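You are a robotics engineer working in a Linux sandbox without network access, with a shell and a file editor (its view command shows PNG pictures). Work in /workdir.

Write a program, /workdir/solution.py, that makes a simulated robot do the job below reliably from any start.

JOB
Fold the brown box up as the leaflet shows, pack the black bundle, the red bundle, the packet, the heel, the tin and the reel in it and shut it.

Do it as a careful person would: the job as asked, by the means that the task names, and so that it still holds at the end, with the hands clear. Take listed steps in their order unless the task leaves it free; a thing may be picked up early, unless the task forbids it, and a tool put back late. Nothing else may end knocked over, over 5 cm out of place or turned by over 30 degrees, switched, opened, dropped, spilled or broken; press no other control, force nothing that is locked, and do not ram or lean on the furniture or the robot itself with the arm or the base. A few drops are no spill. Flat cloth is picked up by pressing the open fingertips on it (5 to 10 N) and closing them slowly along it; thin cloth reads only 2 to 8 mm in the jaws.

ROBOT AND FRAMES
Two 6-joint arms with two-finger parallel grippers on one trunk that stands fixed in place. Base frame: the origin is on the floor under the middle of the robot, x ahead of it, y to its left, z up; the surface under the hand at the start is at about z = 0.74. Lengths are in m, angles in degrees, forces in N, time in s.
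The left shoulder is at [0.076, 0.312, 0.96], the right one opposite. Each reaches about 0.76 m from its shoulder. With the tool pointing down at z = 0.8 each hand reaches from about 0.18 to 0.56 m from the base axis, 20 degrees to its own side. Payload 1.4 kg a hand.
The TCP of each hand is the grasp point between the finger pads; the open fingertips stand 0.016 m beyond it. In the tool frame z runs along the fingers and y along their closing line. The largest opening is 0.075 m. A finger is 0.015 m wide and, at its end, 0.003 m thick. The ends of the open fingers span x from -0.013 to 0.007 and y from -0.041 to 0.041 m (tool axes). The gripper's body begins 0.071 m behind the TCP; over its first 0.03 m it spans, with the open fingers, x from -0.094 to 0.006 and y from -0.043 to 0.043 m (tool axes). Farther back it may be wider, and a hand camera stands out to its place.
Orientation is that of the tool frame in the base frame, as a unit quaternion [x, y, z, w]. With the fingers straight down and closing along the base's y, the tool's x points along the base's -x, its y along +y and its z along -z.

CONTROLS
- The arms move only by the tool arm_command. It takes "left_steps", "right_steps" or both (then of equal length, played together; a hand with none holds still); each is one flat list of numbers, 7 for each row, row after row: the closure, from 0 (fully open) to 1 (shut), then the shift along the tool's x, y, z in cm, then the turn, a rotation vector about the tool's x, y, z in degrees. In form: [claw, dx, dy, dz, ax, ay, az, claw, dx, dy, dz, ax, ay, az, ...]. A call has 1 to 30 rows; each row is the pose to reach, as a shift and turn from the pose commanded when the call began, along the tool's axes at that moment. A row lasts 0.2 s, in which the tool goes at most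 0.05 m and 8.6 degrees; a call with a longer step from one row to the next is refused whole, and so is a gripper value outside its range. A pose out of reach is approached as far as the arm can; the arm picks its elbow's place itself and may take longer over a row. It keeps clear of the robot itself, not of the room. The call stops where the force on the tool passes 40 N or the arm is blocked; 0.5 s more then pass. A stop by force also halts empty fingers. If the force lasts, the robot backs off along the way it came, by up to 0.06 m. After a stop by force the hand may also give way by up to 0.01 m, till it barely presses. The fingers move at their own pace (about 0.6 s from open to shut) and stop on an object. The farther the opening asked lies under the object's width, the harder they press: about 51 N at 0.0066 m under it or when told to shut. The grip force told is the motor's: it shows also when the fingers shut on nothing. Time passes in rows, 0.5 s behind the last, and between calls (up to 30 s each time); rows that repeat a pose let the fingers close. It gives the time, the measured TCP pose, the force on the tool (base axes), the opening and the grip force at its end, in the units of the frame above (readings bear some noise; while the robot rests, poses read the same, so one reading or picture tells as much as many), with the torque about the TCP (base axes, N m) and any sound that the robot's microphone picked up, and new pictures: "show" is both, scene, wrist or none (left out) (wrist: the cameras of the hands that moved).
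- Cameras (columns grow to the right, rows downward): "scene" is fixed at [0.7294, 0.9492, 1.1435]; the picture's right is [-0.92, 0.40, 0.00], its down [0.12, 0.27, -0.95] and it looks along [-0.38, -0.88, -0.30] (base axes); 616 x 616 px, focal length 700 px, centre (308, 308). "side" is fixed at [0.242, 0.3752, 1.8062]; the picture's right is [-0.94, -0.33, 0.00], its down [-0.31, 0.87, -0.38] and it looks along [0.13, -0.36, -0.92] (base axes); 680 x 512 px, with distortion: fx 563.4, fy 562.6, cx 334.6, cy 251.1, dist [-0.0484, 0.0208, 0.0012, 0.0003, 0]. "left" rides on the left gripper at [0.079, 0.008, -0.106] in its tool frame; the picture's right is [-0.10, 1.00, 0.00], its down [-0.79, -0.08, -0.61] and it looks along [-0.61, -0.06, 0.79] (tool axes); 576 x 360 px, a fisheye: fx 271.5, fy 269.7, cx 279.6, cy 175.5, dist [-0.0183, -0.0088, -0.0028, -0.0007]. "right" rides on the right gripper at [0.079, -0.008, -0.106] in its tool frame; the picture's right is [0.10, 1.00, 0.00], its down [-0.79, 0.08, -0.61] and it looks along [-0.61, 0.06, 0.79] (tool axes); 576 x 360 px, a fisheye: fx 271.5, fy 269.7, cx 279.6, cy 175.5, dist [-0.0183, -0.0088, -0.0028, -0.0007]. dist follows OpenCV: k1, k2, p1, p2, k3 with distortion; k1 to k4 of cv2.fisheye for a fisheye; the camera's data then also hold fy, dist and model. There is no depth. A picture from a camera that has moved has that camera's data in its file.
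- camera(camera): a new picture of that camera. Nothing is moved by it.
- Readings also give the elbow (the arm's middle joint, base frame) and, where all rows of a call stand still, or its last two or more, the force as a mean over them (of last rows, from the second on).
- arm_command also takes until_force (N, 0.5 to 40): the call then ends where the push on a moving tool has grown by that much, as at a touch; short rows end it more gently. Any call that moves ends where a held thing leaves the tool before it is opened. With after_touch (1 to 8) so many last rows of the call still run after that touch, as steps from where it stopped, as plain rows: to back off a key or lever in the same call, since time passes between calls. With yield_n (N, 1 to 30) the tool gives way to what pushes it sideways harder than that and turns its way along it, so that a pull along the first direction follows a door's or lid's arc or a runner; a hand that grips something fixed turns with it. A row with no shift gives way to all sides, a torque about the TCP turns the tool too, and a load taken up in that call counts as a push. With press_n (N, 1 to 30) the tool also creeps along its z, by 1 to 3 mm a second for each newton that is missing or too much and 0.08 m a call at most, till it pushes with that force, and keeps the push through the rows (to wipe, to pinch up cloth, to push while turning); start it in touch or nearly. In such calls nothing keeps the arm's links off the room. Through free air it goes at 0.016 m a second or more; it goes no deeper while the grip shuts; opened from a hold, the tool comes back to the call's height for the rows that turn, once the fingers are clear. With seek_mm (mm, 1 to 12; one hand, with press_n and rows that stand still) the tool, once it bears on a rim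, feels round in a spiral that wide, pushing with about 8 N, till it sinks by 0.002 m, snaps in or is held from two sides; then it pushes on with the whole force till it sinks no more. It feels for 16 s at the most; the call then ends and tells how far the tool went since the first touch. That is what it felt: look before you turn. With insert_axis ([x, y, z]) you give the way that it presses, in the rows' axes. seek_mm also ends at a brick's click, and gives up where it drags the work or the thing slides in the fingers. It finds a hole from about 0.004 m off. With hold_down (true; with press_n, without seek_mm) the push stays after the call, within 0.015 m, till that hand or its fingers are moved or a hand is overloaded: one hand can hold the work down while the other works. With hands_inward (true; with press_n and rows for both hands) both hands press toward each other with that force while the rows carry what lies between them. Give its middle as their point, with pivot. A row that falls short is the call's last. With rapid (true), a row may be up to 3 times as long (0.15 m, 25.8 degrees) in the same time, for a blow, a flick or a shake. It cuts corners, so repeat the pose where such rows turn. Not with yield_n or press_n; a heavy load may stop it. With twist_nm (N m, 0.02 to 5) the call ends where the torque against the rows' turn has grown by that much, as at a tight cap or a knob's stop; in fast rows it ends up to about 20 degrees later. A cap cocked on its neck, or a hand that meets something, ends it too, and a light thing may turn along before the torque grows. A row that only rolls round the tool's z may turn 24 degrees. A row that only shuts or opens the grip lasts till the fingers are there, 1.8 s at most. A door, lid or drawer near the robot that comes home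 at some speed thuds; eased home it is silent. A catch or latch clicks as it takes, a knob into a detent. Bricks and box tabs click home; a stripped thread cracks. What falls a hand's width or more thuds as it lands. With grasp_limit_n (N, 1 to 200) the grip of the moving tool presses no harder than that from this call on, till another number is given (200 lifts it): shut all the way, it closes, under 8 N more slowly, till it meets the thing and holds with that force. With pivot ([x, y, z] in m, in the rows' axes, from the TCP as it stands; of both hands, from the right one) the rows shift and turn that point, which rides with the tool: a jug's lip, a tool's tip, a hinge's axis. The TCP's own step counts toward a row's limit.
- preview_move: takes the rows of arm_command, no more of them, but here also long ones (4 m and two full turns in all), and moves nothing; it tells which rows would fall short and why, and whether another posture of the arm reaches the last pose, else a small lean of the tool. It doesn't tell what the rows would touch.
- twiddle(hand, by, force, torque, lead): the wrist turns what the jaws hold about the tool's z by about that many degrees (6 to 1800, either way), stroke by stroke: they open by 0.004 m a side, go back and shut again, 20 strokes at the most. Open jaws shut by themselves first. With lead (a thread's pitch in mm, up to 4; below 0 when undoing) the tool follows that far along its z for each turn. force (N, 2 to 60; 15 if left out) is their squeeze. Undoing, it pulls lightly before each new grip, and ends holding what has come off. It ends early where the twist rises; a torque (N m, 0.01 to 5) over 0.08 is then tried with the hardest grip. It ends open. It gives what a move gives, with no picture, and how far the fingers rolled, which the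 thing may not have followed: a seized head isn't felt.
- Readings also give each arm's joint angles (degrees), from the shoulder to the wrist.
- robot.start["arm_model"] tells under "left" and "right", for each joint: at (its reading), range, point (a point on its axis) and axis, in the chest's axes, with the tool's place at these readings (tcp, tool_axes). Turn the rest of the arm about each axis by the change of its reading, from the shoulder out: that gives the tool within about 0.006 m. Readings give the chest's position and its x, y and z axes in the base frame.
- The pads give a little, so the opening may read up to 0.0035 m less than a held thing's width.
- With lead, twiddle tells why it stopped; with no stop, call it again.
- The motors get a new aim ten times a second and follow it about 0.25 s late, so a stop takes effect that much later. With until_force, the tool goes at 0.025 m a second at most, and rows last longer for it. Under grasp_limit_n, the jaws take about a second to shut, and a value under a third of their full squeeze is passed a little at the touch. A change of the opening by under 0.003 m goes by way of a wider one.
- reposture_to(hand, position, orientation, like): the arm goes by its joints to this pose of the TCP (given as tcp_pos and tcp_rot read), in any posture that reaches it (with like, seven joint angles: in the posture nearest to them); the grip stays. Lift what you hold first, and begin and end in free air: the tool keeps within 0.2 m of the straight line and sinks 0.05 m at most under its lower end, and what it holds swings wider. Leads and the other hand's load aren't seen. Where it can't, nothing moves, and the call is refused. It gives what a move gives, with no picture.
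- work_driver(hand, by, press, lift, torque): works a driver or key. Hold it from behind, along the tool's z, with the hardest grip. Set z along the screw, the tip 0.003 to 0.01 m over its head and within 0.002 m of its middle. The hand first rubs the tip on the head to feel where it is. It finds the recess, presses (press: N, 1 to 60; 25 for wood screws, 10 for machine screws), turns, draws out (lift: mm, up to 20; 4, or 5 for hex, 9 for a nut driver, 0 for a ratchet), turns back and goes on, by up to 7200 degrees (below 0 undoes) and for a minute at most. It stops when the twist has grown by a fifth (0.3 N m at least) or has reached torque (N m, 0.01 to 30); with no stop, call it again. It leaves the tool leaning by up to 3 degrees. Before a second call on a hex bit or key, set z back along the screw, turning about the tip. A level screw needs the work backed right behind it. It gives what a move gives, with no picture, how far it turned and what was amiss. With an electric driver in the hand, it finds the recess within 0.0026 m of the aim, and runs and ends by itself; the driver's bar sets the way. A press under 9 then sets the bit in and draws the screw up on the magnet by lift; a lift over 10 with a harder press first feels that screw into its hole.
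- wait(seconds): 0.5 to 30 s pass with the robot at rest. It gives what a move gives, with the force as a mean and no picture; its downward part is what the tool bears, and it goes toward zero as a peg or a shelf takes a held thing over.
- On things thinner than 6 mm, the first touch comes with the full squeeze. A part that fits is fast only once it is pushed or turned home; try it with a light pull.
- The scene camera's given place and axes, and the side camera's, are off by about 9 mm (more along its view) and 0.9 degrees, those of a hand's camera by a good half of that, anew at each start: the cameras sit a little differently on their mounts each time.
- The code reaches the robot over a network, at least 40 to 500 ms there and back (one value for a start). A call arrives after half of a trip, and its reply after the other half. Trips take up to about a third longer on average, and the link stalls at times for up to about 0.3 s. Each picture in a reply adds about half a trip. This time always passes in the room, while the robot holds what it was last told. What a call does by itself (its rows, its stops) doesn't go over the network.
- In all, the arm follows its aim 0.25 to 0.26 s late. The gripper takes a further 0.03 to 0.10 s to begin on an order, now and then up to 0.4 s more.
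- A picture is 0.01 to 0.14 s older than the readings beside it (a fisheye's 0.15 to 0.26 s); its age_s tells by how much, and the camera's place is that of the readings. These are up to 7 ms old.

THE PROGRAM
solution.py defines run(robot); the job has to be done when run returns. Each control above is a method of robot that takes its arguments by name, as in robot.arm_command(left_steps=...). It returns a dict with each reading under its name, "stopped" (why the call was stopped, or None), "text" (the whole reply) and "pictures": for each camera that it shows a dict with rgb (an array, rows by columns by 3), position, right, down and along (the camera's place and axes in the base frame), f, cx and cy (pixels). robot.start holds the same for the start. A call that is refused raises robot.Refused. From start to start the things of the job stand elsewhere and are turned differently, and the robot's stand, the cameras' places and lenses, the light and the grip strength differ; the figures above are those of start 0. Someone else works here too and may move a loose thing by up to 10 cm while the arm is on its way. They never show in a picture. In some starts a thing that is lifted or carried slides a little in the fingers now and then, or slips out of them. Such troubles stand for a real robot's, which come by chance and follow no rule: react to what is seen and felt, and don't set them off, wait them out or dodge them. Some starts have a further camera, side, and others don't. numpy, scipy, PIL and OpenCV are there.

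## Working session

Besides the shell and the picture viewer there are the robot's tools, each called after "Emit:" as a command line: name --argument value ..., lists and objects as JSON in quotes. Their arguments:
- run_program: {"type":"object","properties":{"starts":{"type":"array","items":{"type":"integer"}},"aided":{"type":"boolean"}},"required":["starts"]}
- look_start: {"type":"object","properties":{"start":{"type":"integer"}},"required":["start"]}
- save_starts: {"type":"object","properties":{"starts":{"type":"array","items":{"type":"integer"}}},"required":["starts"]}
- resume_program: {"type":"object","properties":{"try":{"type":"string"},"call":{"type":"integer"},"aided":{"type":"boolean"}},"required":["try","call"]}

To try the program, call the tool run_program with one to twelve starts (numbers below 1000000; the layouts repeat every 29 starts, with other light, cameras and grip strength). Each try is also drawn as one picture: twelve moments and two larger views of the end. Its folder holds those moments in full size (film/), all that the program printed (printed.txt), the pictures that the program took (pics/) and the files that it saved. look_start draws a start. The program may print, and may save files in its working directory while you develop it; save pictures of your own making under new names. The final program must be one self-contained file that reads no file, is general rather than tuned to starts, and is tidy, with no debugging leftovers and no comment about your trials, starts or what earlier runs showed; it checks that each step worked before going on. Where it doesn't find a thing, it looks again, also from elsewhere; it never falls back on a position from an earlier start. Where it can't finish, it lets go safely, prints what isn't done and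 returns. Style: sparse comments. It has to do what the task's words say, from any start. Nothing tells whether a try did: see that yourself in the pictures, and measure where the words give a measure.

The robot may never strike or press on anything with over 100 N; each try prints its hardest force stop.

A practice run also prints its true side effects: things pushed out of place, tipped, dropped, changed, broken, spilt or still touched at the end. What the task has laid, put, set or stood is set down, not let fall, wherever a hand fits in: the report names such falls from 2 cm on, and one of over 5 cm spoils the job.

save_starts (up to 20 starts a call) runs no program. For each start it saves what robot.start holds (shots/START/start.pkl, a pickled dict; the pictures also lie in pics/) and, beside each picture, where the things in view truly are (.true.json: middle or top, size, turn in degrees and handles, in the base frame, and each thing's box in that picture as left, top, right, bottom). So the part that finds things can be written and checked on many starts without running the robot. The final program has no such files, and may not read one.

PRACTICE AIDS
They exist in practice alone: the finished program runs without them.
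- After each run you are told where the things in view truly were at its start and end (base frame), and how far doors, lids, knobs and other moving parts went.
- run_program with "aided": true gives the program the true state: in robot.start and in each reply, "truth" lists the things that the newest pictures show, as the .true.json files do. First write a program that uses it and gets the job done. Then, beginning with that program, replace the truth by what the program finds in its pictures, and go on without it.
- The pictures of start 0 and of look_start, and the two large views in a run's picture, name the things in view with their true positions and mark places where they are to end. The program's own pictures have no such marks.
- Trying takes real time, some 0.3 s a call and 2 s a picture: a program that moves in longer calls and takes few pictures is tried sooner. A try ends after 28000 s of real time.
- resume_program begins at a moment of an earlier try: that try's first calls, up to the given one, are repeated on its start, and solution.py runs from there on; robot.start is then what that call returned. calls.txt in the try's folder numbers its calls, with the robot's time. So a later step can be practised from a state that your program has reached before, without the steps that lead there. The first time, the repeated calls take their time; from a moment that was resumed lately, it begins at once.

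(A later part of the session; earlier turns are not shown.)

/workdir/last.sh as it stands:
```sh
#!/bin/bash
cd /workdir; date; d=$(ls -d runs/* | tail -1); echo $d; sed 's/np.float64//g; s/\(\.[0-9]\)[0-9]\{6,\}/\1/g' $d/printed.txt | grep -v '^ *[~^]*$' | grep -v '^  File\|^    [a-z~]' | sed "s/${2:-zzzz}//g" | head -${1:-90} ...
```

```bash
cd /workdir && cat dev/job.py
```

```text
# ---- the job

SIDE = {"left": 1, "right": -1}
OTHER = {"left": "right", "right": "left"}
TABLE = 740.0


def lean(forward=0.0, inward=0.0):
    """Finger direction for the left hand: down, tipped away from the robot and toward the middle."""
    return rot(X, -inward) @ rot(Y, -forward) @ -Z


def postures(*keys):
    """Finger and flat-side directions by fold angle, from rows of: angle, forward lean, inward lean, heading."""
    K = np.array(keys, float)

    def grip(a):
        forward, inward, heading = (np.interp(a, K[:, 0], K[:, i]) for i in (1, 2, 3))
        return lean(forward, inward), rot(Z, heading) @ X
    return grip


class Job:
    def __init__(self, robot):
        self.rig = Rig(robot)
        self.hands = self.rig.hands
        self.box = None
        self.angles = {name: 0.0 for name in PANELS if name != "bottom"}
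        self.seen = {}

    def frame(self, hand):
        return self.seen.get(hand, self.box)

    def at(self, hand, tip, z=-Z, x=-X, point=TIP):
        """A tool pose from the box frame, written for the left hand and mirrored for the right one."""
        m = np.array([1, SIDE[hand], 1])
        return self.frame(hand) @ tool(m * tip, m * z, m * x, m * point)

    def way(self, hand, v):
        return self.frame(hand)[:3, :3] @ (np.array([1, SIDE[hand], 1]) * v)

    def where(self, hand, point=TIP):
        m = np.array([1, SIDE[hand], 1])
        return m * apply(inv(self.frame(hand)) @ self.hands[hand].T, m * point)

    def go(self, hand, *steps, squeeze=None):
        self.rig.move(squeeze, **{hand: list(steps)})

    def attempt(self, hand, *steps, squeeze=None):
        try:
            self.go(hand, *steps, squeeze=squeeze)
        except Stopped:
            return False
        return True

    def eased(self, hand, T):
        """T with the fingers tipped away from the arm's foot as far as its reach demands."""
        arm, tip = self.hands[hand].arm, apply(T, TIP)
        for deg in range(0, 61, 4):
            M = about(tip, np.cross(tip - arm.points[0], Z), deg) @ T
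            q, room = arm.solve(M)
            if room > -99 and q[2] > 32 and q[3] < arm.high[3] - 4:
                return M
        return T

    def travel(self, hand, T, gap=None, height=110.0, pace=15.0):
        """Up, across and down to T."""
        A = self.hands[hand].goal
        top = max(TABLE + height, min(A[2, 3], T[2, 3]))
        up, over = (self.eased(hand, pose(Z * max(0, top - M[2, 3])) @ M) for M in (A, T))
        self.go(hand, Step(up, pace=20), Step(over, gap, pace=40, swing=True), Step(T, pace=pace))

    def park(self, hand):
        s = SIDE[hand]
        self.travel(hand, tool([300, s * 290, TABLE + 170], -Z, -X), height=150, pace=40)

    def press_to(self, hand, T, direction, force, most, near=1.5):
        """Moves to T against a resistance, leaning along the direction as hard as it takes."""
        H = self.hands[hand]
        for _ in range(6):
            self.go(hand, Step(T, push=direction * force, pace=5, rows=2))
            short = (apply(T, TIP) - H.tip) @ direction
            if short < near or force >= most:
                break
            force = min(most, force + short / H.give(direction) * 0.8)
        return short, force

    def hold(self, hand, x, y, force=18.0, z=lean(15, 25), turn=-X):
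        """Pins the bottom to the table."""
        H = self.hands[hand]
        self.travel(hand, self.at(hand, [x, y, 25], z, turn), 0)
        self.go(hand, Step(self.at(hand, [x, y, -3], z, turn), pace=6))
        self.go(hand, Step(pose(-2 * Z) @ H.T, push=-force * Z, rows=3))

    def let_up(self, hand, by=25):
        H = self.hands[hand]
        self.go(hand, Step(rows=2), Step(self.eased(hand, pose(by * Z) @ H.goal), pace=10))

    def look_flat(self, hand):
        H = self.hands[hand]
        camera, count, miss = fit_flat(self.rig.picture(hand), inv(self.frame(hand)) @ H.T @ H.mount, (14, 8, 5, 4, 4))
        self.seen[hand] = H.T @ H.mount @ inv(camera)
        return count, miss

    def pinch_ear(self, hand, pitch=22):
        """Grips the back ear across its width, one finger in the slit beside it."""
        H, gap = self.hands[hand], 58
        inner = TIP - Y * gap / 2

        def spot(z):
            return self.at(hand, [96, 103, z], lean(pitch, 0.5), -X, inner)

        self.travel(hand, spot(16), gap)
        for attempt in range(5):
            self.look_flat(hand)
            self.go(hand, Step(spot(8), gap, pace=4))
            self.look_flat(hand)
            self.attempt(hand, Step(spot(0), pace=3), Step(spot(0), push=-8 * Z, rows=2))
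            for g, rows in ((53, 1), (49, 1), (45.7, 1), (42.5, 3), (39, 1)):
                self.attempt(hand, Step(None, g, push=-8 * Z, rows=rows))
            print(' pinch', H.gap, self.where(hand), H.force)
            if H.gap > 41.3:
                self.go(hand, Step(None, 30, push=-6 * Z, rows=2), Step(pose(Z) @ H.T, rows=2))
                return
            self.go(hand, Step(pose(14 * Z) @ H.goal, pace=4), Step(spot(16), gap, rows=3))
        raise Failed("the ear could not be gripped")

    def slide(self, hand, target):
        H = self.hands[hand]
        self.look_flat(hand)
        self.go(hand, Step(target @ inv(self.box) @ H.goal, pace=8))

    def against(self, hand, panel, angles, spot, z, x, away=0.0):
        """The pose in which the shut fingers touch a panel's outer face, their tip over this spot of the blank."""
        F = frames({**self.angles, **angles})[panel]
        m = np.array([1, SIDE[hand], 1])
        T = tool(apply(F, m * [*spot, 0]), m * z, m * x)
        P = apply(inv(F) @ T, FINGERS)
        depth = P[within(PANELS[panel][3], P), 2].max()
        return self.frame(hand) @ pose(-(depth + away) * F[:3, 2]) @ T, self.frame(hand)[:3, :3] @ F[:3, 2]

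    def push_over(self, hand, panel, spot, grip, end, force, start=None, back=30, also=lambda a: {}):
        """Pushes a panel round its crease; grip gives the finger's directions at each angle."""
        first = self.angles[panel] if start is None else start

        def at(a, away=0.0):
            return self.against(hand, panel, {panel: a, **also(a)}, spot, *grip(a), away)

        steps = []
        for a in np.linspace(first, end, int((end - first) / 8) + 2):
            T, normal = at(a)
            steps.append(Step(T, push=normal * force * min(1, (a - first) / 20), pace=6))
        self.go(hand, *steps)
        print(' press', self.press_to(hand, T, normal, force, 2.5 * force), self.where(hand), self.hands[hand].force)
        self.note('pressed')
        self.go(hand, *[Step(at(a, 3)[0], pace=6) for a in np.linspace(end, end - back, 7)[1:]])

    def side_up(self, hand):
        H, name = self.hands[hand], hand + " side"
        hinge = np.array([0, 106.5, MID])
        self.hold(OTHER[hand], 0, 25)
        grip, B = H.T, self.frame(hand)
        turn = lambda a: B @ about(hinge * [1, SIDE[hand], 1], X, SIDE[hand] * a) @ inv(B) @ grip
        self.go(hand, *[Step(turn(a), pace=4) for a in range(8, 49, 8)])
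        self.note('turned')
        self.go(hand, Step(turn(30), pace=4), Step(None, 52, rows=3))
        self.go(hand, Step(H.goal @ pose([0, 0, -30]), pace=6))
        self.sense('released')
        a = self.angles[name]
        grip = postures((90, 10, 45, 180), (135, 10, 25, 180))
        T = self.against(hand, name, {}, (10, 147), *grip(a), 4)[0]
        self.travel(hand, pose(self.way(hand, 22 * Y + 3 * Z)) @ T, 0, height=70)
        self.go(hand, Step(T, pace=6))
        return grip

    def ear_in(self, hand, which):
        name, s = f"{hand} {which} ear", 1 if which == "back" else -1
        if s > 0:
            grip = postures((0, 0, 28, 180), (90, -6, 5, 180), (150, -3, -10, 160))
        else:
            grip = postures((0, 0, 44, 95), (45, 6, 34, 90), (90, 12, 10, 80), (150, 8, -12, 80))
        spot, side = (s * 122, 128), self.angles[hand + ' side']
        also = lambda a: {hand + ' side': side + np.interp(a, [0, 10, 40, 90, 150], [0, 18, 18, 4, -3])}
        T = self.against(hand, name, {}, spot, *grip(0), 16)[0]
        self.travel(hand, pose(self.way(hand, rot(X, side) @ Y * 40)) @ T, 0, height=80)
        self.go(hand, Step(T, pace=10))
        self.push_over(hand, name, spot, grip, 144, 1.3, back=45, also=also)
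        self.sense(name)
        self.let_up(hand, 45)

    def grip_on(self, hand, panel, spot, into, flat, **angles):
        """The pose for gripping a panel at a spot of the blank, the fingers pointing along `into` on it."""
        m = np.array([1, SIDE[hand], 1])
        F = frames({**self.angles, **angles})[panel]
        return self.frame(hand) @ F @ tool(m * [*spot, MID], m * [*into, 0], m * [*flat, 0])

    def wall_pose(self, hand, x, tilt, angle):
        name = hand + " side"
        return self.grip_on(hand, name, (x, 121), (np.tan(np.radians(tilt)), -1), (-1, 0), **{name: angle})

    def take_wall(self, hand, x, tilt):
        H, angle = self.hands[hand], self.angles[hand + " side"]
        T = self.wall_pose(hand, x, tilt, angle)
        self.travel(hand, pose(self.wall_pose(hand, x, 0, angle)[:3, 2] * -50) @ T, 30, height=90)
        self.go(hand, Step(T, pace=8), Step(T, 0, rows=4))
        print(' wall grip', H.gap, self.where(hand), apply(inv(self.box) @ T, TIP))
        self.go(hand, Step(self.wall_pose(hand, x, tilt, 86), pace=6))
        self.note('gripped')
        return inv(self.box) @ H.goal

    def tipped(self, flat, deg):
        """The box tipped up about its back crease, or for angles below zero about its front crease."""
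        return flat @ about(np.array([79.0 * np.sign(deg), 0, 0]), Y, deg)

    def start_front(self, hand, grip, home, most=85):
        """Starts the front crease: tips the box up by a side wall while the front wall stays on the table."""
        out = pose([495, home[1, 3], TABLE])

        def at(a, flat):
            return pose(4 * Z * min(1, a / 10)) @ self.tipped(blend(flat, out, np.clip((a - 10) / 22, 0, 1)), -a) @ grip

        turns = np.linspace(0, most, 12)
        self.go(hand, *[Step(at(a, self.box), pace=12) for a in turns[1:]])
        self.note('tipped')
        self.go(hand, *[Step(at(a, home), pace=14) for a in turns[-2:0:-1]], Step(pose(5 * Z) @ home @ grip, pace=6),
                Step(home @ grip, pace=6))
        self.sense('down')

    def raise_front(self, hand, grip, y=15):
        """Tips the box back for a finger to get behind the front wall, then lowers it past that finger."""
        other, flat, first = OTHER[hand], self.box, self.angles["front"]

        def at(back, front, away=0.0, force=0.0):
            self.box = self.tipped(flat, back)
            T, normal = self.against(hand, "inner", {"front": front}, (-166, y), lean(back + 5, 25), Y, away)
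            return Step(T, push=normal * force, pace=8), Step(self.box @ grip, pace=8)

        finger, wall = at(17, first, 14)
        self.go(other, wall)
        self.note('back')
        self.travel(hand, finger.T, 0, height=170, pace=10)
        self.rig.call('camera', camera='scene');self.rig.call('camera', camera=hand)
        path = [at(17 * (1 - t), first + (72 - first) * t, 0, 2.5 * min(1, 3 * t)) for t in np.linspace(0, 1, 7)]
        self.rig.move(**{hand: [p[0] for p in path], other: [p[1] for p in path]})
        self.sense('front raised', ('scene',))

    def pin_wall(self, hand, force=22):
        """Stands the gripped wall upright and presses it on the table."""
        H = self.hands[hand]
        hinge = np.array([0, SIDE[hand] * 106.5, MID])
        turn = self.box @ about(hinge, X, SIDE[hand] * 4) @ inv(self.box)
        self.go(hand, Step(turn @ H.goal, pace=5), Step(None, push=-force * Z, rows=3))

    def roll_front(self, hand, y=15):
        """Rolls the inner wall over the ears with the far finger; the near one backs the front wall at the end."""
        H, first, z = self.hands[hand], self.angles["front"], lean(0, 25)

        def bent(total):
            return frames({"front": 90, "top": min(90, total * 0.55), "inner": total - min(90, total * 0.55)})["inner"]

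        def spot(total):
            F = bent(total)
            P = apply(F, [-134.8 - np.interp(total, [0, 40, 90, 130, 180], [39, 40, 41, 38, 34]), y, 0])
            return P - X * np.interp(total, [0, 15, 90, 130, 180], [5, 3, 1.5, 0, 0]), F[:3, 2]

        def step(total, force, slack=10, rows=2):
            P, normal = spot(total)
            gap = max(0, (45 if total < 90 else P[0] + 80.5) + slack)
            T = self.at(hand, P, z, Y, TIP + Y * gap / 2)
            return Step(T, gap, push=self.way(hand, normal * force * [1 if total < 90 else 0.3, 1, 1]), pace=6, rows=rows)

        def reached():
            tip = self.where(hand, TIP + Y * H.gap / 2)
            totals = np.arange(0, 181.0)
            return totals[np.argmin([np.linalg.norm((spot(t)[0] - tip)[::2]) for t in totals])], tip

        for a in np.linspace(first, 90, 3)[1:]:
            T, normal = self.against(hand, "inner", {"front": a}, (-166, y), z, Y)
            self.go(hand, Step(T, push=normal * 3, pace=6))
        self.go(hand, step(0, 3, rows=6))
        self.note('front up')
        total, force = 0, 5.0
        for _ in range(20):
            aim = min(total + 20, 140)
            self.go(hand, step(aim, force, np.interp(aim, [110, 140], [10, 3])))
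            total, tip = reached()
            self.note(f'aim {aim} at {total} f {force:.1f} gap {H.gap:.0f} {tip} {H.force}')
            force = np.clip(force + (aim - total - 4) * 0.15, 3, 16)
            if total > 130:
                break
        self.sense('hooked', ('side', 'scene'))
        for total in (150, 165, 180):
            self.attempt(hand, step(total, force, -1, 3))
            self.note(f'{total} gap {H.gap:.1f} {reached()} {H.force}')
        self.attempt(hand, Step(None, 3, rows=2))
        self.latch_front(hand)

    def latch_front(self, hand, y=15):
        """Squeezes the double wall and wipes it downward, so that the tabs sink into the bottom."""
        H, z = self.hands[hand], lean(0, 25)
        x = self.where(hand)[0]
        for attempt in range(3):
            self.attempt(hand, Step(self.at(hand, [x, y, 18], z, Y), 17, pace=6), Step(None, 0, rows=3), squeeze=200)
            self.note(f'closed {H.gap} {self.where(hand)} {H.force}')
            x = self.where(hand)[0]
            for force in (10, 18, 26):
                self.attempt(hand, Step(None, 0, push=-force * Z, rows=3), squeeze=10)
                self.note(f'wipe {force} gap {H.gap:.1f} {self.where(hand)} {H.force} {self.rig.reply[hand+"_grasp_force"]}')
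                if self.rig.clicks or self.where(hand)[2] < 10:
                    break
            self.attempt(hand, Step(None, 17, rows=3), squeeze=200)
            self.note(f'loose gap {H.gap:.1f} {self.where(hand)} {H.force} {self.rig.reply[hand+"_grasp_force"]}')
            if self.rig.reply[hand + "_grasp_force"] < 3:
                break
        x += 2.5
        self.attempt(hand, Step(None, 24, rows=2), squeeze=200)
        self.go(hand, Step(self.at(hand, [x, y, 66], z, Y), pace=12), Step(None, 0, rows=2))
        self.note('open')
        for force in (3, 12, 20, 27):
            if not self.rig.clicks:
                self.attempt(hand, Step(self.at(hand, [x, y, 52], z, Y), push=-force * Z, pace=5, rows=2))
                self.note(f'top {force} {self.where(hand)} {H.force}')
        self.let_up(hand, 30)
        self.sense('rolled')
        if not self.rig.clicks:
            raise Failed("the front wall's tabs did not click")

    def let_go(self, hand, gap=30, by=55):
        H = self.hands[hand]
        self.attempt(hand, Step(None, gap, rows=3))
        self.go(hand, Step(H.goal @ pose(-by * Z), pace=14))

    def take_front(self, hand):
        """Grips the front wall, leaning out of the other hand's way."""
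        T = self.at(hand, [-75.7, 76, 26], lean(0, 42), Y)
        self.travel(hand, pose(45 * Z) @ T, 40, height=90)
        self.go(hand, Step(T, pace=10), Step(T, 0, rows=4))
        self.note(f'front grip {self.hands[hand].gap}')

    def wing_pose(self, hand, back, lid, wing):
        name = hand + " wing"
        return self.grip_on(hand, name, (222, 124), (-0.47, -1), (-1, 0), back=back, lid=lid, **{name: wing})

    def take_wing(self, hand):
        T, flat = (self.wing_pose(hand, self.angles["back"], self.angles["lid"], a) for a in (28, 0))
        self.travel(hand, pose(-45 * flat[:3, 2]) @ T, 70, height=150)
        self.rig.call('camera', camera=hand)
        self.go(hand, Step(T, pace=10), Step(T, 0, rows=5))
        self.note(f'wing grip {self.hands[hand].gap}')
        assert self.hands[hand].gap>1

    def shape(self, hand, at, *keys):
        """Carries a gripped panel through these sets of fold angles."""
        steps = []
        for a, b in zip(np.array(keys[:-1], float), np.array(keys[1:], float)):
            count = int(np.abs(b - a).max() / 8) + 1
            steps += [Step(at(hand, *(a + (b - a) * (k + 1) / count)), pace=16) for k in range(count)]
        self.go(hand, *steps)
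        self.note(str(keys[-1]))

    def start_back(self, hand):
        """Tips the box toward the hand for it to take its wing, and lowers it while that hand keeps the lid up."""
        other, flat = OTHER[hand], self.box
        grip = inv(flat) @ self.hands[other].goal

        def at(t):
            turn = about(apply(flat, -79 * X), Z, SIDE[hand] * 28 * max(0, t - 0.3) / 0.7)
            return pose([10 * t, 0, min(20 * t, 6)]) @ turn @ self.tipped(flat, -28 * t)

        self.go(other, *[Step(at(t) @ grip, pace=14) for t in (0.3, 0.65, 1)])
        self.box = at(1)
        self.note('forward')
        self.take_wing(hand)
        wing, wall = [], []
        for t in np.linspace(0, 1, 9)[1:]:
            self.box = at(1 - t)
            wing.append(Step(self.wing_pose(hand, 70 * t, 0, 28), pace=16))
            wall.append(Step(self.box @ grip, pace=16))
        self.rig.move(**{hand: wing, other: wall})
        self.go(other, Step(None, push=-8 * Z, rows=2))
        self.sense('lowered', ('scene',))

    def flap_pose(self, hand, back, lid, flap):
        return self.grip_on(hand, "flap", (299, 30), (-1, -0.5), (0, 1), back=back, lid=lid, flap=flap)

    def fold_flap(self, hand):
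        back, lid = self.angles["back"], self.angles["lid"]
        T = self.flap_pose(hand, back, lid, 30)
        self.travel(hand, pose(-40 * self.flap_pose(hand, back, lid, 0)[:3, 2]) @ T, 70, height=200)
        self.rig.call('camera', camera=hand)
        self.go(hand, Step(T, pace=10), Step(T, 0, rows=5))
        self.note(f'flap grip {self.hands[hand].gap}')
        self.shape(hand, self.flap_pose, (back, lid, 30), (25, 12, 136))
        self.sense('flap', ('scene',))
        self.shape(hand, self.flap_pose, (25, 12, 136), (36, 24, 78))
        self.let_go(hand, 40)
        self.sense('flap', ('scene', 'side'))
```

```bash
cd /workdir && cat dev/off.py dev/dry.py dev/mont.py; cat /tmp/t.py /tmp/u.py; ./last.sh 90 ' \([LR]side\|[LR]bear\|[LR]fear\)=[0-9.]*'
```

```text
import pickle
exec(''.join(open(f'/workdir/dev/{n}.py').read() for n in ('core','motion','flat','box','calib','job','dbg')))
def start(s): return pickle.load(open(f'/workdir/shots/{s}/start.pkl','rb'))
ST=start(10);HH={h:Hand(h,ST) for h in HANDS}
import json,glob
def things(s):
    d={}
    for f in glob.glob(f'/workdir/shots/{s}/pics/*.true.json'):
        for t in json.load(open(f))['things']: d[t['name']]=t
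    return d
ITEMS=['black bundle','red bundle','packet','heel','tin','reel']
def box_of(d): b=d['brown box'];return pose([b['centre'][0]*1000,b['centre'][1]*1000,740],rot(Z,b['yaw']+90))
from scipy.spatial import cKDTree
def _grid(lo,hi,d=6):
    return np.stack(np.meshgrid(*[np.linspace(a,b,max(2,int((b-a)/d)+1)) for a,b in zip(lo,hi)]),-1).reshape(-1,3)
def _cyl(a,b,r,d=8):
    u=unit(b-a);v=unit(np.cross(u,[.3,.5,.8]));w=np.cross(u,v);t=np.linspace(0,1,int(np.linalg.norm(b-a)/d)+2);ph=np.linspace(0,2*np.pi,int(6.3*r/d)+4)
    return (a+t[:,None,None]*(b-a)+r*(np.cos(ph)[:,None]*v+np.sin(ph)[:,None]*w)).reshape(-1,3)
_F=[]
for z in np.r_[15,12,np.arange(9,-70,-4)]:
    xl=np.interp(-z,[-15,-9.5,2,22,43,55,60,70],[-3,-8,-17,-30,-50,-75,-94,-94]);t=np.interp(-z,[-15,-12,0,12,20,50,70],[2,3.1,5.3,7.4,10.5,23,25])
    for x in np.linspace(7,xl,max(2,int((7-xl)/4))): _F+=[(x,0,z),(x,t*np.interp(x,[-94,7],[.5,1]),z)]
_F=np.array(_F)
def cloud(h,T,gap,q=None):
    arm=HH[h].arm;q,room=arm.ik(T,q);_,P,A=arm.chain(q)
    F=_F+[0,gap/2,0];F=np.r_[F,F*[1,-1,1]]
    C={'tip':F[F[:,2]>-10],'finger':F[F[:,2]<=-10],'body':np.r_[_grid([-94,-43,-95],[6,43,-71],8),_cyl(np.array([-44,0,-95.]),np.array([-44,0,-205.]),31)],
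       'cam':np.r_[_grid([78,-20,-138],[108,20,-104]),_cyl(np.array([-14,0,-131.]),np.array([80,0,-127.]),5)]}
    C={k:apply(T,v) for k,v in C.items()}
    c=P[5]+unit(P[5]-apply(T,[-44,0,0]))*55;up=unit(P[3]-c);c=apply(T,[-44,0,-172.])
    out=A[4]*np.sign(A[4]@(P[4]-c)) 
    C['wrist']=np.r_[_cyl(c+out*35,c+out*100,36),_cyl(P[3]-A[3]*35,P[3]+A[3]*35,35),_cyl(P[3],P[2],30,14)]
    return C,q,room
def panel_dist(P,B,angles):
    out={}
    for n,F in frames(angles).items():
        v=apply(inv(B@F),P)-[0,0,MID];O=np.array(PANELS[n][3],float);E=np.roll(O,-1,0)-O
        t=np.clip(((v[:,None,:2]-O)*E).sum(-1)/(E*E).sum(-1),0,1);d=np.linalg.norm(v[:,None,:2]-O-t[...,None]*E,axis=-1).min(1)
        cr=E[:,0]*(v[:,None,1]-O[:,1])-E[:,1]*(v[:,None,0]-O[:,0]);ins=(cr>=0).all(1)|(cr<=0).all(1)
        out[n]=np.hypot(np.where(ins,0,d),v[:,2]).min()-MID
    return out
def check(tag,B,angles,near=12,**hands):
    cl={};s=tag
    for h,(T,gap) in hands.items():
        C,q,room=cloud(h,T,gap);cl[h]=np.concatenate(list(C.values()));s+=f' | {h[0].upper()} room {room:.0f}'+(f' q{q.round()}' if room<8 else '')
        for k,P in C.items():
            d=np.linalg.norm(np.maximum(np.abs(P-[40,0,830])-[120,420,30],0),axis=1).min()
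            if d<near+8: s+=f' {k}-PLATE {d:.0f}'
            if k!='tip' and P[:,2].min()-740<near: s+=f' {k}-table {P[:,2].min()-740:.0f}'
            for n,d in panel_dist(P,B,angles).items():
                if d<(near if k!='tip' else 3): s+=f' {k}-{SHORT(n)} {d:.0f}'
    if len(cl)==2:
        s+=f" | apart {cKDTree(cl['left']).query(cl['right'])[0].min():.0f}"
    print(s);return cl
def draw(B,angles,cl):
    out=[]
    for ax in ((1,0,2),(0,2,1),(1,2,0)):
        im=np.full((420,520,3),255,np.uint8);c=np.array([380,0,880.]);sg=[-1,-1] if ax[0]==1 else [1,-1]
        f=lambda P:np.int32((np.asarray(P)-c)[:,ax[:2]]*sg*0.8+[260,210])
        for u in f(_grid([-80,-420,800],[160,420,860],20)): cv2.circle(im,tuple(map(int,u)),1,(200,200,200))
        for h,P in cl.items():
            for u in f(P): cv2.circle(im,tuple(map(int,u)),0,(0,0,255) if h=='left' else (0,150,0))
        for n,F in frames(angles).items():
            O=np.array(PANELS[n][3],float);cv2.polylines(im,[f(apply(B@F,np.c_[O,O[:,0]*0+MID]))],True,(200,100,0),2)
        out.append(im)
    return out
from PIL import Image
def load_pic(path):
    f=glob.glob(f'/workdir/runs/{path}.png')[0];d=json.load(open(f[:-4]+'.json'));d['rgb']=np.array(Image.open(f).convert('RGB'));return Picture(d)
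def overlay(pic,C,angles,k=2,col=(255,0,0),im=None):
    im=cv2.resize(pic.rgb,None,fx=k,fy=k,interpolation=cv2.INTER_CUBIC) if im is None else im
    for n,F in frames(angles).items():
        O=np.array(PANELS[n][3],float);O=np.concatenate([np.linspace(a,b,12) for a,b in zip(O,np.roll(O,-1,0))])
        u=(pic.project(apply(F,np.c_[O,O[:,0]*0+MID]),C)+.5)*k-.5;cv2.polylines(im,[np.int32(u*16)],True,col,1,cv2.LINE_AA,4)
    return im
# exec after off.py: kinematic dry run of Job methods; prints clearances per move
import inspect,copy
class _R:
    class Refused(Exception): pass
    start=ST
def dry(box=None,**angles):
    j=Job(_R());j.box=pose([355,0,740]) if box is None else box
    j.angles.update({k.replace('_',' '):v for k,v in angles.items()});return j
_rows=Hand.rows;LOG={}
def _rows2(self,step):
    A=self.goal;out=_rows(self,step);LOG.setdefault(self.name,[]).append((self.aim.copy(),75*(1-self.claw)));return out
Hand.rows=_rows2
VERB=[1]
def _send(self,rows,*a):
    s=''
    for n in rows[0]:
        H=self.hands[n];H.sent=rows[-1][n][0];H.q=H.aim;H.gap=max(2,75*(1-H.claw))
    if not LOG: return
    best={}
    def low(k,v): best[k]=min(best.get(k,1e9),v)
    for i in range(max(len(v) for v in LOG.values())):
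        cl={}
        for n,H in self.hands.items():
            q,gap=LOG[n][min(i,len(LOG[n])-1)] if n in LOG else (H.q,H.gap)
            C,_,room=cloud(n,H.arm.fk(q),gap,q);cl[n]=np.concatenate(list(C.values()))
            if n in LOG:
                m=np.minimum(q-H.arm.low,H.arm.high-q);low(f'{n[0]}room',m.min()+15)
                for k,P in C.items():
                    low(f'{n[0]}{k}-PLATE',np.linalg.norm(np.maximum(np.abs(P-[40,0,830])-[120,420,30],0),axis=1).min()-15)
                    if k not in('tip','finger'): low(f'{n[0]}{k}-table',P[:,2].min()-740-15)
        low('apart',cKDTree(cl['left']).query(cl['right'])[0].min()-15)
    f=[x.function for x in inspect.stack()[2:7] if x.function not in('go','move','attempt','<module>','<listcomp>')]
    bad=' '.join(f'{k}={v+15 if "room" not in k else v-15:.0f}' for k,v in best.items() if v<25)
    if bad or VERB[0]>1: print('  ','<'.join(f),list(LOG),bad)
    LOG.clear()
Rig.send=_send
Job.sense=lambda s,*a,**k:None
Job.note=lambda s,*a,**k:None
Rig.call=lambda s,*a,**k:None
import sys,cv2,numpy as np,glob
# usage: mont.py run cols scale crop(x0,y0,x1,y1|-) names...
run=glob.glob(f'/workdir/runs/{sys.argv[1]}*')[0];cols=int(sys.argv[2]);sc=float(sys.argv[3]);crop=sys.argv[4];T=[]
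for n in sys.argv[5:]:
    for f in sorted(glob.glob(f'{run}/pics/{n}.png') or glob.glob(f'{run}/{n}.png')):
        im=cv2.imread(f)
        if crop!='-': x0,y0,x1,y1=map(int,crop.split(','));im=im[y0:y1,x0:x1]
        im=cv2.resize(im,None,fx=sc,fy=sc,interpolation=cv2.INTER_CUBIC if sc>1 else cv2.INTER_AREA)
        cv2.putText(im,f.split('/')[-1][:-4],(3,14),0,0.5,(0,255,255));T.append(im)
h=max(t.shape[0] for t in T);w=max(t.shape[1] for t in T);M=np.zeros((h*((len(T)+cols-1)//cols),w*min(cols,len(T)),3),np.uint8)
for i,t in enumerate(T): M[i//cols*h:i//cols*h+t.shape[0],i%cols*w:i%cols*w+t.shape[1]]=t
cv2.imwrite('/tmp/a.png',M)
exec(open('/workdir/dev/off.py').read());exec(open('/workdir/dev/dry.py').read());exec(open('/workdir/dev/e2.py').read())
base=dict(left_side=90,right_side=90,front=90,top=90,inner=90,left_front_ear=90,right_front_ear=90,left_back_ear=85,right_back_ear=85)
j=dry(pose([355,0,740]),**base);j.park('left');j.park('right');VERB[0]=1
_sh=Job.shape
def sh(s,hand,at,*keys):
    _sh(s,hand,at,*keys);k=keys[-1];s.angles.update({'back':k[0],'lid':k[1],(hand+' wing' if at==s.wing_pose else 'flap'):k[2]})
    check(str(k),s.box,s.angles,**{h:(H.goal,H.gap) for h,H in s.hands.items()})
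Job.shape=sh
j.take_wall("right",2,-10);first_wing(j);second_wing(j);flap(j)
exec(open('/workdir/dev/off.py').read())
B0,c=pickle.load(open('/workdir/dev/cal_10.pkl','rb'));H=HH['right'];m0=H.mount.copy();H.mount=c['right'][0];H.arm.set_error(c['right'][1])
p=load_pic('051*/pics/*_right');q,_=H.arm.ik(p.T@inv(m0),np.array([-20,29,93,60,33,-15.]));print(q)
C=H.arm.real(q,0)@H.mount
B=pose([364,-40,783],rot(Z,-32)@rot(Y,-28))@pose(-1.5*Z)
A={'left side':90,'right side':90,'front':90,'top':90,'inner':90,'left back ear':79,'right back ear':87,'left front ear':90,'right front ear':90}
im=overlay(p,inv(B)@C,A)
T=H.arm.real(q,0);print('tip in box',apply(inv(B)@T,TIP),'tcp after',apply(inv(B)@T,[0,0,45]),apply(inv(B)@T,TIP+[0,0,45]))
Image.fromarray(im).save('/tmp/a.png')
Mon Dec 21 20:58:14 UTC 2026
runs/051_start10
restore mismatch left [-1.8 -3.8  3.8 -3.6 -5.  -0.3] ((7.3), (6.2))
#143  [0.36, -0.011, 0.741] -94.0 0 innerwall=107.3 walltop=70.0 fwall=89.7 bwall=0.3
#147 closed 8.5 [-76.4  14.2  13.4] [ 3.2 -4.6 -0.4] [0.36, -0.011, 0.741] -94.0 0 innerwall=112.7 fwall=90.1 walltop=67.3 bwall=0.4
#148 wipe 10 gap 8.9 [-79.5  15.3  11. ] [ 1.2 -0.1  9.8] 13.0 [0.36, -0.011, 0.741] -94.0 0 innerwall=110.6 fwall=90.0 walltop=69.4 bwall=0.4
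   SOUND 149 heard: click, click
#149 wipe 18 gap 9.3 [-82.1  18.2   2.5] [ 2.3 -3.  12.2] 10.4 [0.36, -0.011, 0.741] -94.0 0 fwall=89.6 innerwall=99.9 walltop=80.6 bwall=0.4
#150 loose gap 17.0 [-78.1  12.3  11.7] [ 0.5 -0.7 -1.5] 0.0 [0.36, -0.011, 0.741] -94.0 0 fwall=89.5 innerwall=98.8 walltop=80.3 bwall=0.4
#152 open [0.36, -0.011, 0.741] -94.0 0 walltop=80.3 innerwall=98.8 fwall=89.5 bwall=0.4
#153 rolled [0.36, -0.011, 0.741] -94.0 0 walltop=80.3 innerwall=98.8 fwall=89.5 bwall=0.4
#155 front grip 9.1 [0.36, -0.011, 0.741] -94.0 0 innerwall=99.9 walltop=80.6 fwall=90.4 bwall=0.4
#158  [0.36, -0.014, 0.742] -95.0 0 innerwall=99.9 walltop=80.6 fwall=90.1 bwall=0.5
#159 forward [0.375, -0.027, 0.769] -113.0 20 innerwall=99.7 walltop=80.7 fwall=89.6 bwall=-1.0
#162 wing grip 0.0 [0.364, -0.04, 0.783] -122.0 28 innerwall=99.0 walltop=81.4 fwall=89.6 lid=-1.6
Traceback (most recent call last):
AssertionError
```

```bash
cd /workdir && ls runs/051_start10 runs/051_start10/pics | head -40 && python3 - <<'E'
import json,glob
for f in glob.glob('/workdir/shots/10/pics/*side.true.json'):
    d=json.load(open(f))
    for t in d['things']: print(t)
E
```

```text
runs/051_start10:
calls.txt
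film
film.png
pics
printed.txt
solution.py

runs/051_start10/pics:
179_scene.json
179_scene.png
180_side.json
180_side.png
196_side.json
196_side.png
199_right.json
199_right.png
{'name': 'brown box', 'centre': [0.392, 0.04, 0.741], 'size': [0.213, 0.158, 0.003], 'yaw': -90.0, 'tilt': 0, 'foot_top_z': [0.74, 0.743], 'box': [314, 238, 393, 301]}
{'name': 'black bundle', 'centre': [0.257, 0.29, 0.75], 'size': [0.036, 0.107, 0.02], 'yaw': 21.0, 'tilt': 0, 'foot_top_z': [0.74, 0.76], 'box': [264, 317, 299, 344]}
{'name': 'brown box inside', 'top': [0.393, 0.04, 0.743], 'size': [0.186, 0.121], 'yaw': -90.0}
{'name': 'red bundle', 'centre': [0.434, -0.251, 0.75], 'size': [0.036, 0.107, 0.02], 'yaw': -116.0, 'tilt': 0, 'foot_top_z': [0.74, 0.76], 'box': [433, 218, 449, 253]}
{'name': 'packet', 'centre': [0.478, 0.25, 0.751], 'size': [0.058, 0.04, 0.022], 'yaw': 163.0, 'tilt': 0, 'foot_top_z': [0.74, 0.762], 'box': [274, 245, 289, 266]}
{'name': 'heel', 'centre': [0.68, -0.226, 0.751], 'size': [0.05, 0.052, 0.022], 'yaw': 73.0, 'tilt': 0, 'foot_top_z': [0.74, 0.762], 'box': [404, 157, 420, 175]}
{'name': 'tin', 'centre': [0.585, -0.205, 0.75], 'size': [0.048, 0.048, 0.02], 'yaw': -2.0, 'tilt': 0, 'foot_top_z': [0.74, 0.76], 'box': [406, 186, 421, 202]}
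{'name': 'reel', 'centre': [0.565, 0.24, 0.755], 'size': [0.035, 0.035, 0.03], 'yaw': 147.0, 'tilt': 0, 'foot_top_z': [0.74, 0.77], 'box': [273, 222, 285, 235]}
{'name': 'yellow duster', 'centre': [0.373, -0.577, 0.74], 'corners': [[0.245, -0.446, 0.741], [0.24, -0.695, 0.741], [0.493, -0.702, 0.741], [0.497, -0.453, 0.741]], 'top_z': 0.742, 'box': [493, 190, 588, 280]}
{'name': 'pink sock', 'centre': [0.64, -0.682, 0.743], 'corners': [[0.545, -0.839, 0.745], [0.603, -0.845, 0.745], [0.679, -0.491, 0.743], [0.606, -0.509, 0.746]], 'top_z': 0.75, 'box': [487, 129, 598, 171]}
{'name': 'brown box left front ear', 'centre': [0.287, 0.172, 0.741], 'handles': [[0.265, 0.162, 0.741]], 'moves': 'turns', 'axis': [0.01, 1.0, 0.0], 'pivot': [0.317, 0.172, 0.741], 'now': -0.0, 'shut_open': [90.0, 0.0], 'box': [310, 300, 328, 322]}
{'name': 'brown box left side', 'centre': [0.392, 0.171, 0.741], 'moves': 'turns', 'axis': [1.0, -0.01, 0.0], 'pivot': [0.392, 0.146, 0.741], 'now': 0.0, 'shut_open': [90.0, 0.0], 'box': [300, 252, 324, 303]}
```

```bash
cd /workdir && python3 dev/mont.py 051 2 1.3 - '*_right' 'film/*11*' ; ls runs/051_start10/film
```

```text
00_283s.png
01_283s.png
02_283s.png
03_283s.png
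04_283s.png
05_300s.png
06_300s.png
07_319s.png
08_319s.png
09_319s.png
10_319s.png
11_319s.png
```

View /tmp/a.png

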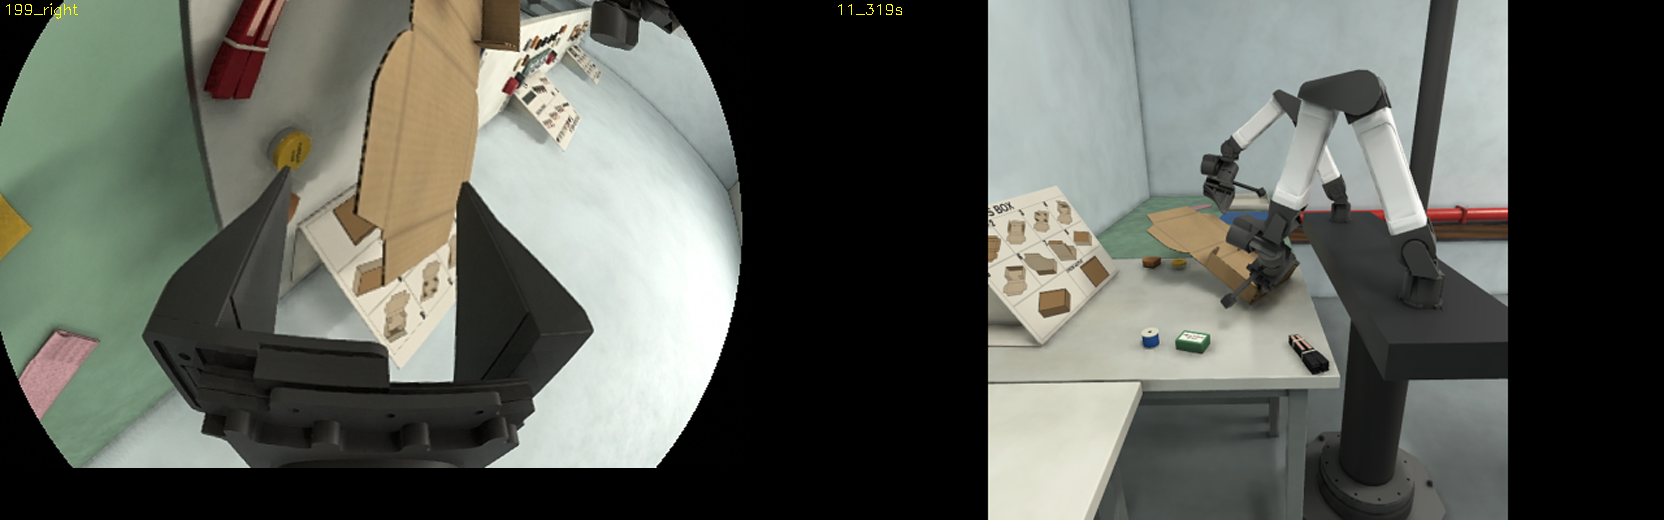

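```bash
cd /workdir && ls runs/03[0-9]*/pics runs/04*/pics | grep -v json | tr '\n' ' ' | cut -c1-2500
```

```text
runs/030_start10/pics: 000_left.png 000_right.png 000_scene.png 000_side.png 003_side.png 006_left.png 008_left.png 017_left.png 042_side.png 044_right.png 047_right.png 075_side.png  runs/031_start10/pics: 076_side.png 077_side.png 105_side.png 124_side.png 125_scene.png 129_side.png 130_scene.png  runs/032_start10/pics: 077_side.png 078_side.png 105_side.png 124_side.png 125_scene.png 130_side.png 131_scene.png 134_side.png 135_scene.png  runs/033_start10/pics: 136_scene.png  runs/034_start10/pics: 077_side.png 078_side.png  runs/035_start10/pics: 077_side.png 078_side.png 106_side.png 125_side.png 126_scene.png 132_side.png 133_scene.png 136_side.png 137_scene.png  runs/036_start10/pics: 077_side.png 078_side.png 108_side.png 129_side.png 130_scene.png  runs/037_start10/pics: 131_scene.png 132_side.png  runs/038_start10/pics: 132_scene.png 133_side.png  runs/039_start10/pics: 132_scene.png 133_side.png 143_scene.png 144_left.png 146_scene.png 148_side.png 152_side.png 153_scene.png 162_side.png 163_scene.png 167_side.png 168_scene.png  runs/040_start10/pics: 132_scene.png 133_side.png 143_scene.png 144_left.png 146_scene.png 148_side.png 163_side.png 164_scene.png  runs/041_start10/pics: 132_scene.png 133_side.png 143_scene.png 144_left.png 146_scene.png 148_side.png 165_side.png 166_scene.png 174_side.png 175_scene.png 179_side.png 180_scene.png  runs/042_start10/pics: 132_scene.png 133_side.png 143_scene.png 144_left.png 146_scene.png 148_side.png 161_side.png 162_scene.png 176_side.png 177_scene.png  runs/043_start10/pics: 178_scene.png  runs/044_start10/pics: 179_scene.png 180_side.png 190_side.png  runs/045_start10/pics: 179_scene.png 180_side.png 192_side.png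  runs/046_start10/pics: 179_scene.png 180_side.png  runs/047_start10/pics: 179_scene.png 180_side.png 211_side.png 215_right.png 219_scene.png 223_scene.png 227_scene.png 228_side.png 233_side.png  runs/048_start10/pics: 179_scene.png 180_side.png  runs/049_start10/pics: 179_scene.png 180_side.png 
```

```bash
cd /workdir && python3 - <<'E'
import cv2,numpy as np
f=['042_start10/pics/144_left','030_start10/pics/047_right','042_start10/pics/177_scene','042_start10/pics/176_side']
I=[cv2.imread(f'runs/{n}.png') for n in f]
a=[cv2.resize(i,None,fx=1.5,fy=1.5,interpolation=cv2.INTER_CUBIC) for i in I[:2]]
b=[cv2.resize(I[2][220:400,150:438],None,fx=3,fy=3,interpolation=cv2.INTER_CUBIC),cv2.resize(I[3][150:330,220:508],None,fx=3,fy=3,interpolation=cv2.INTER_CUBIC)]
cv2.imwrite('/tmp/a.png',np.vstack([np.hstack(a),np.hstack(b)]))
E
```

```text
(no output)
```

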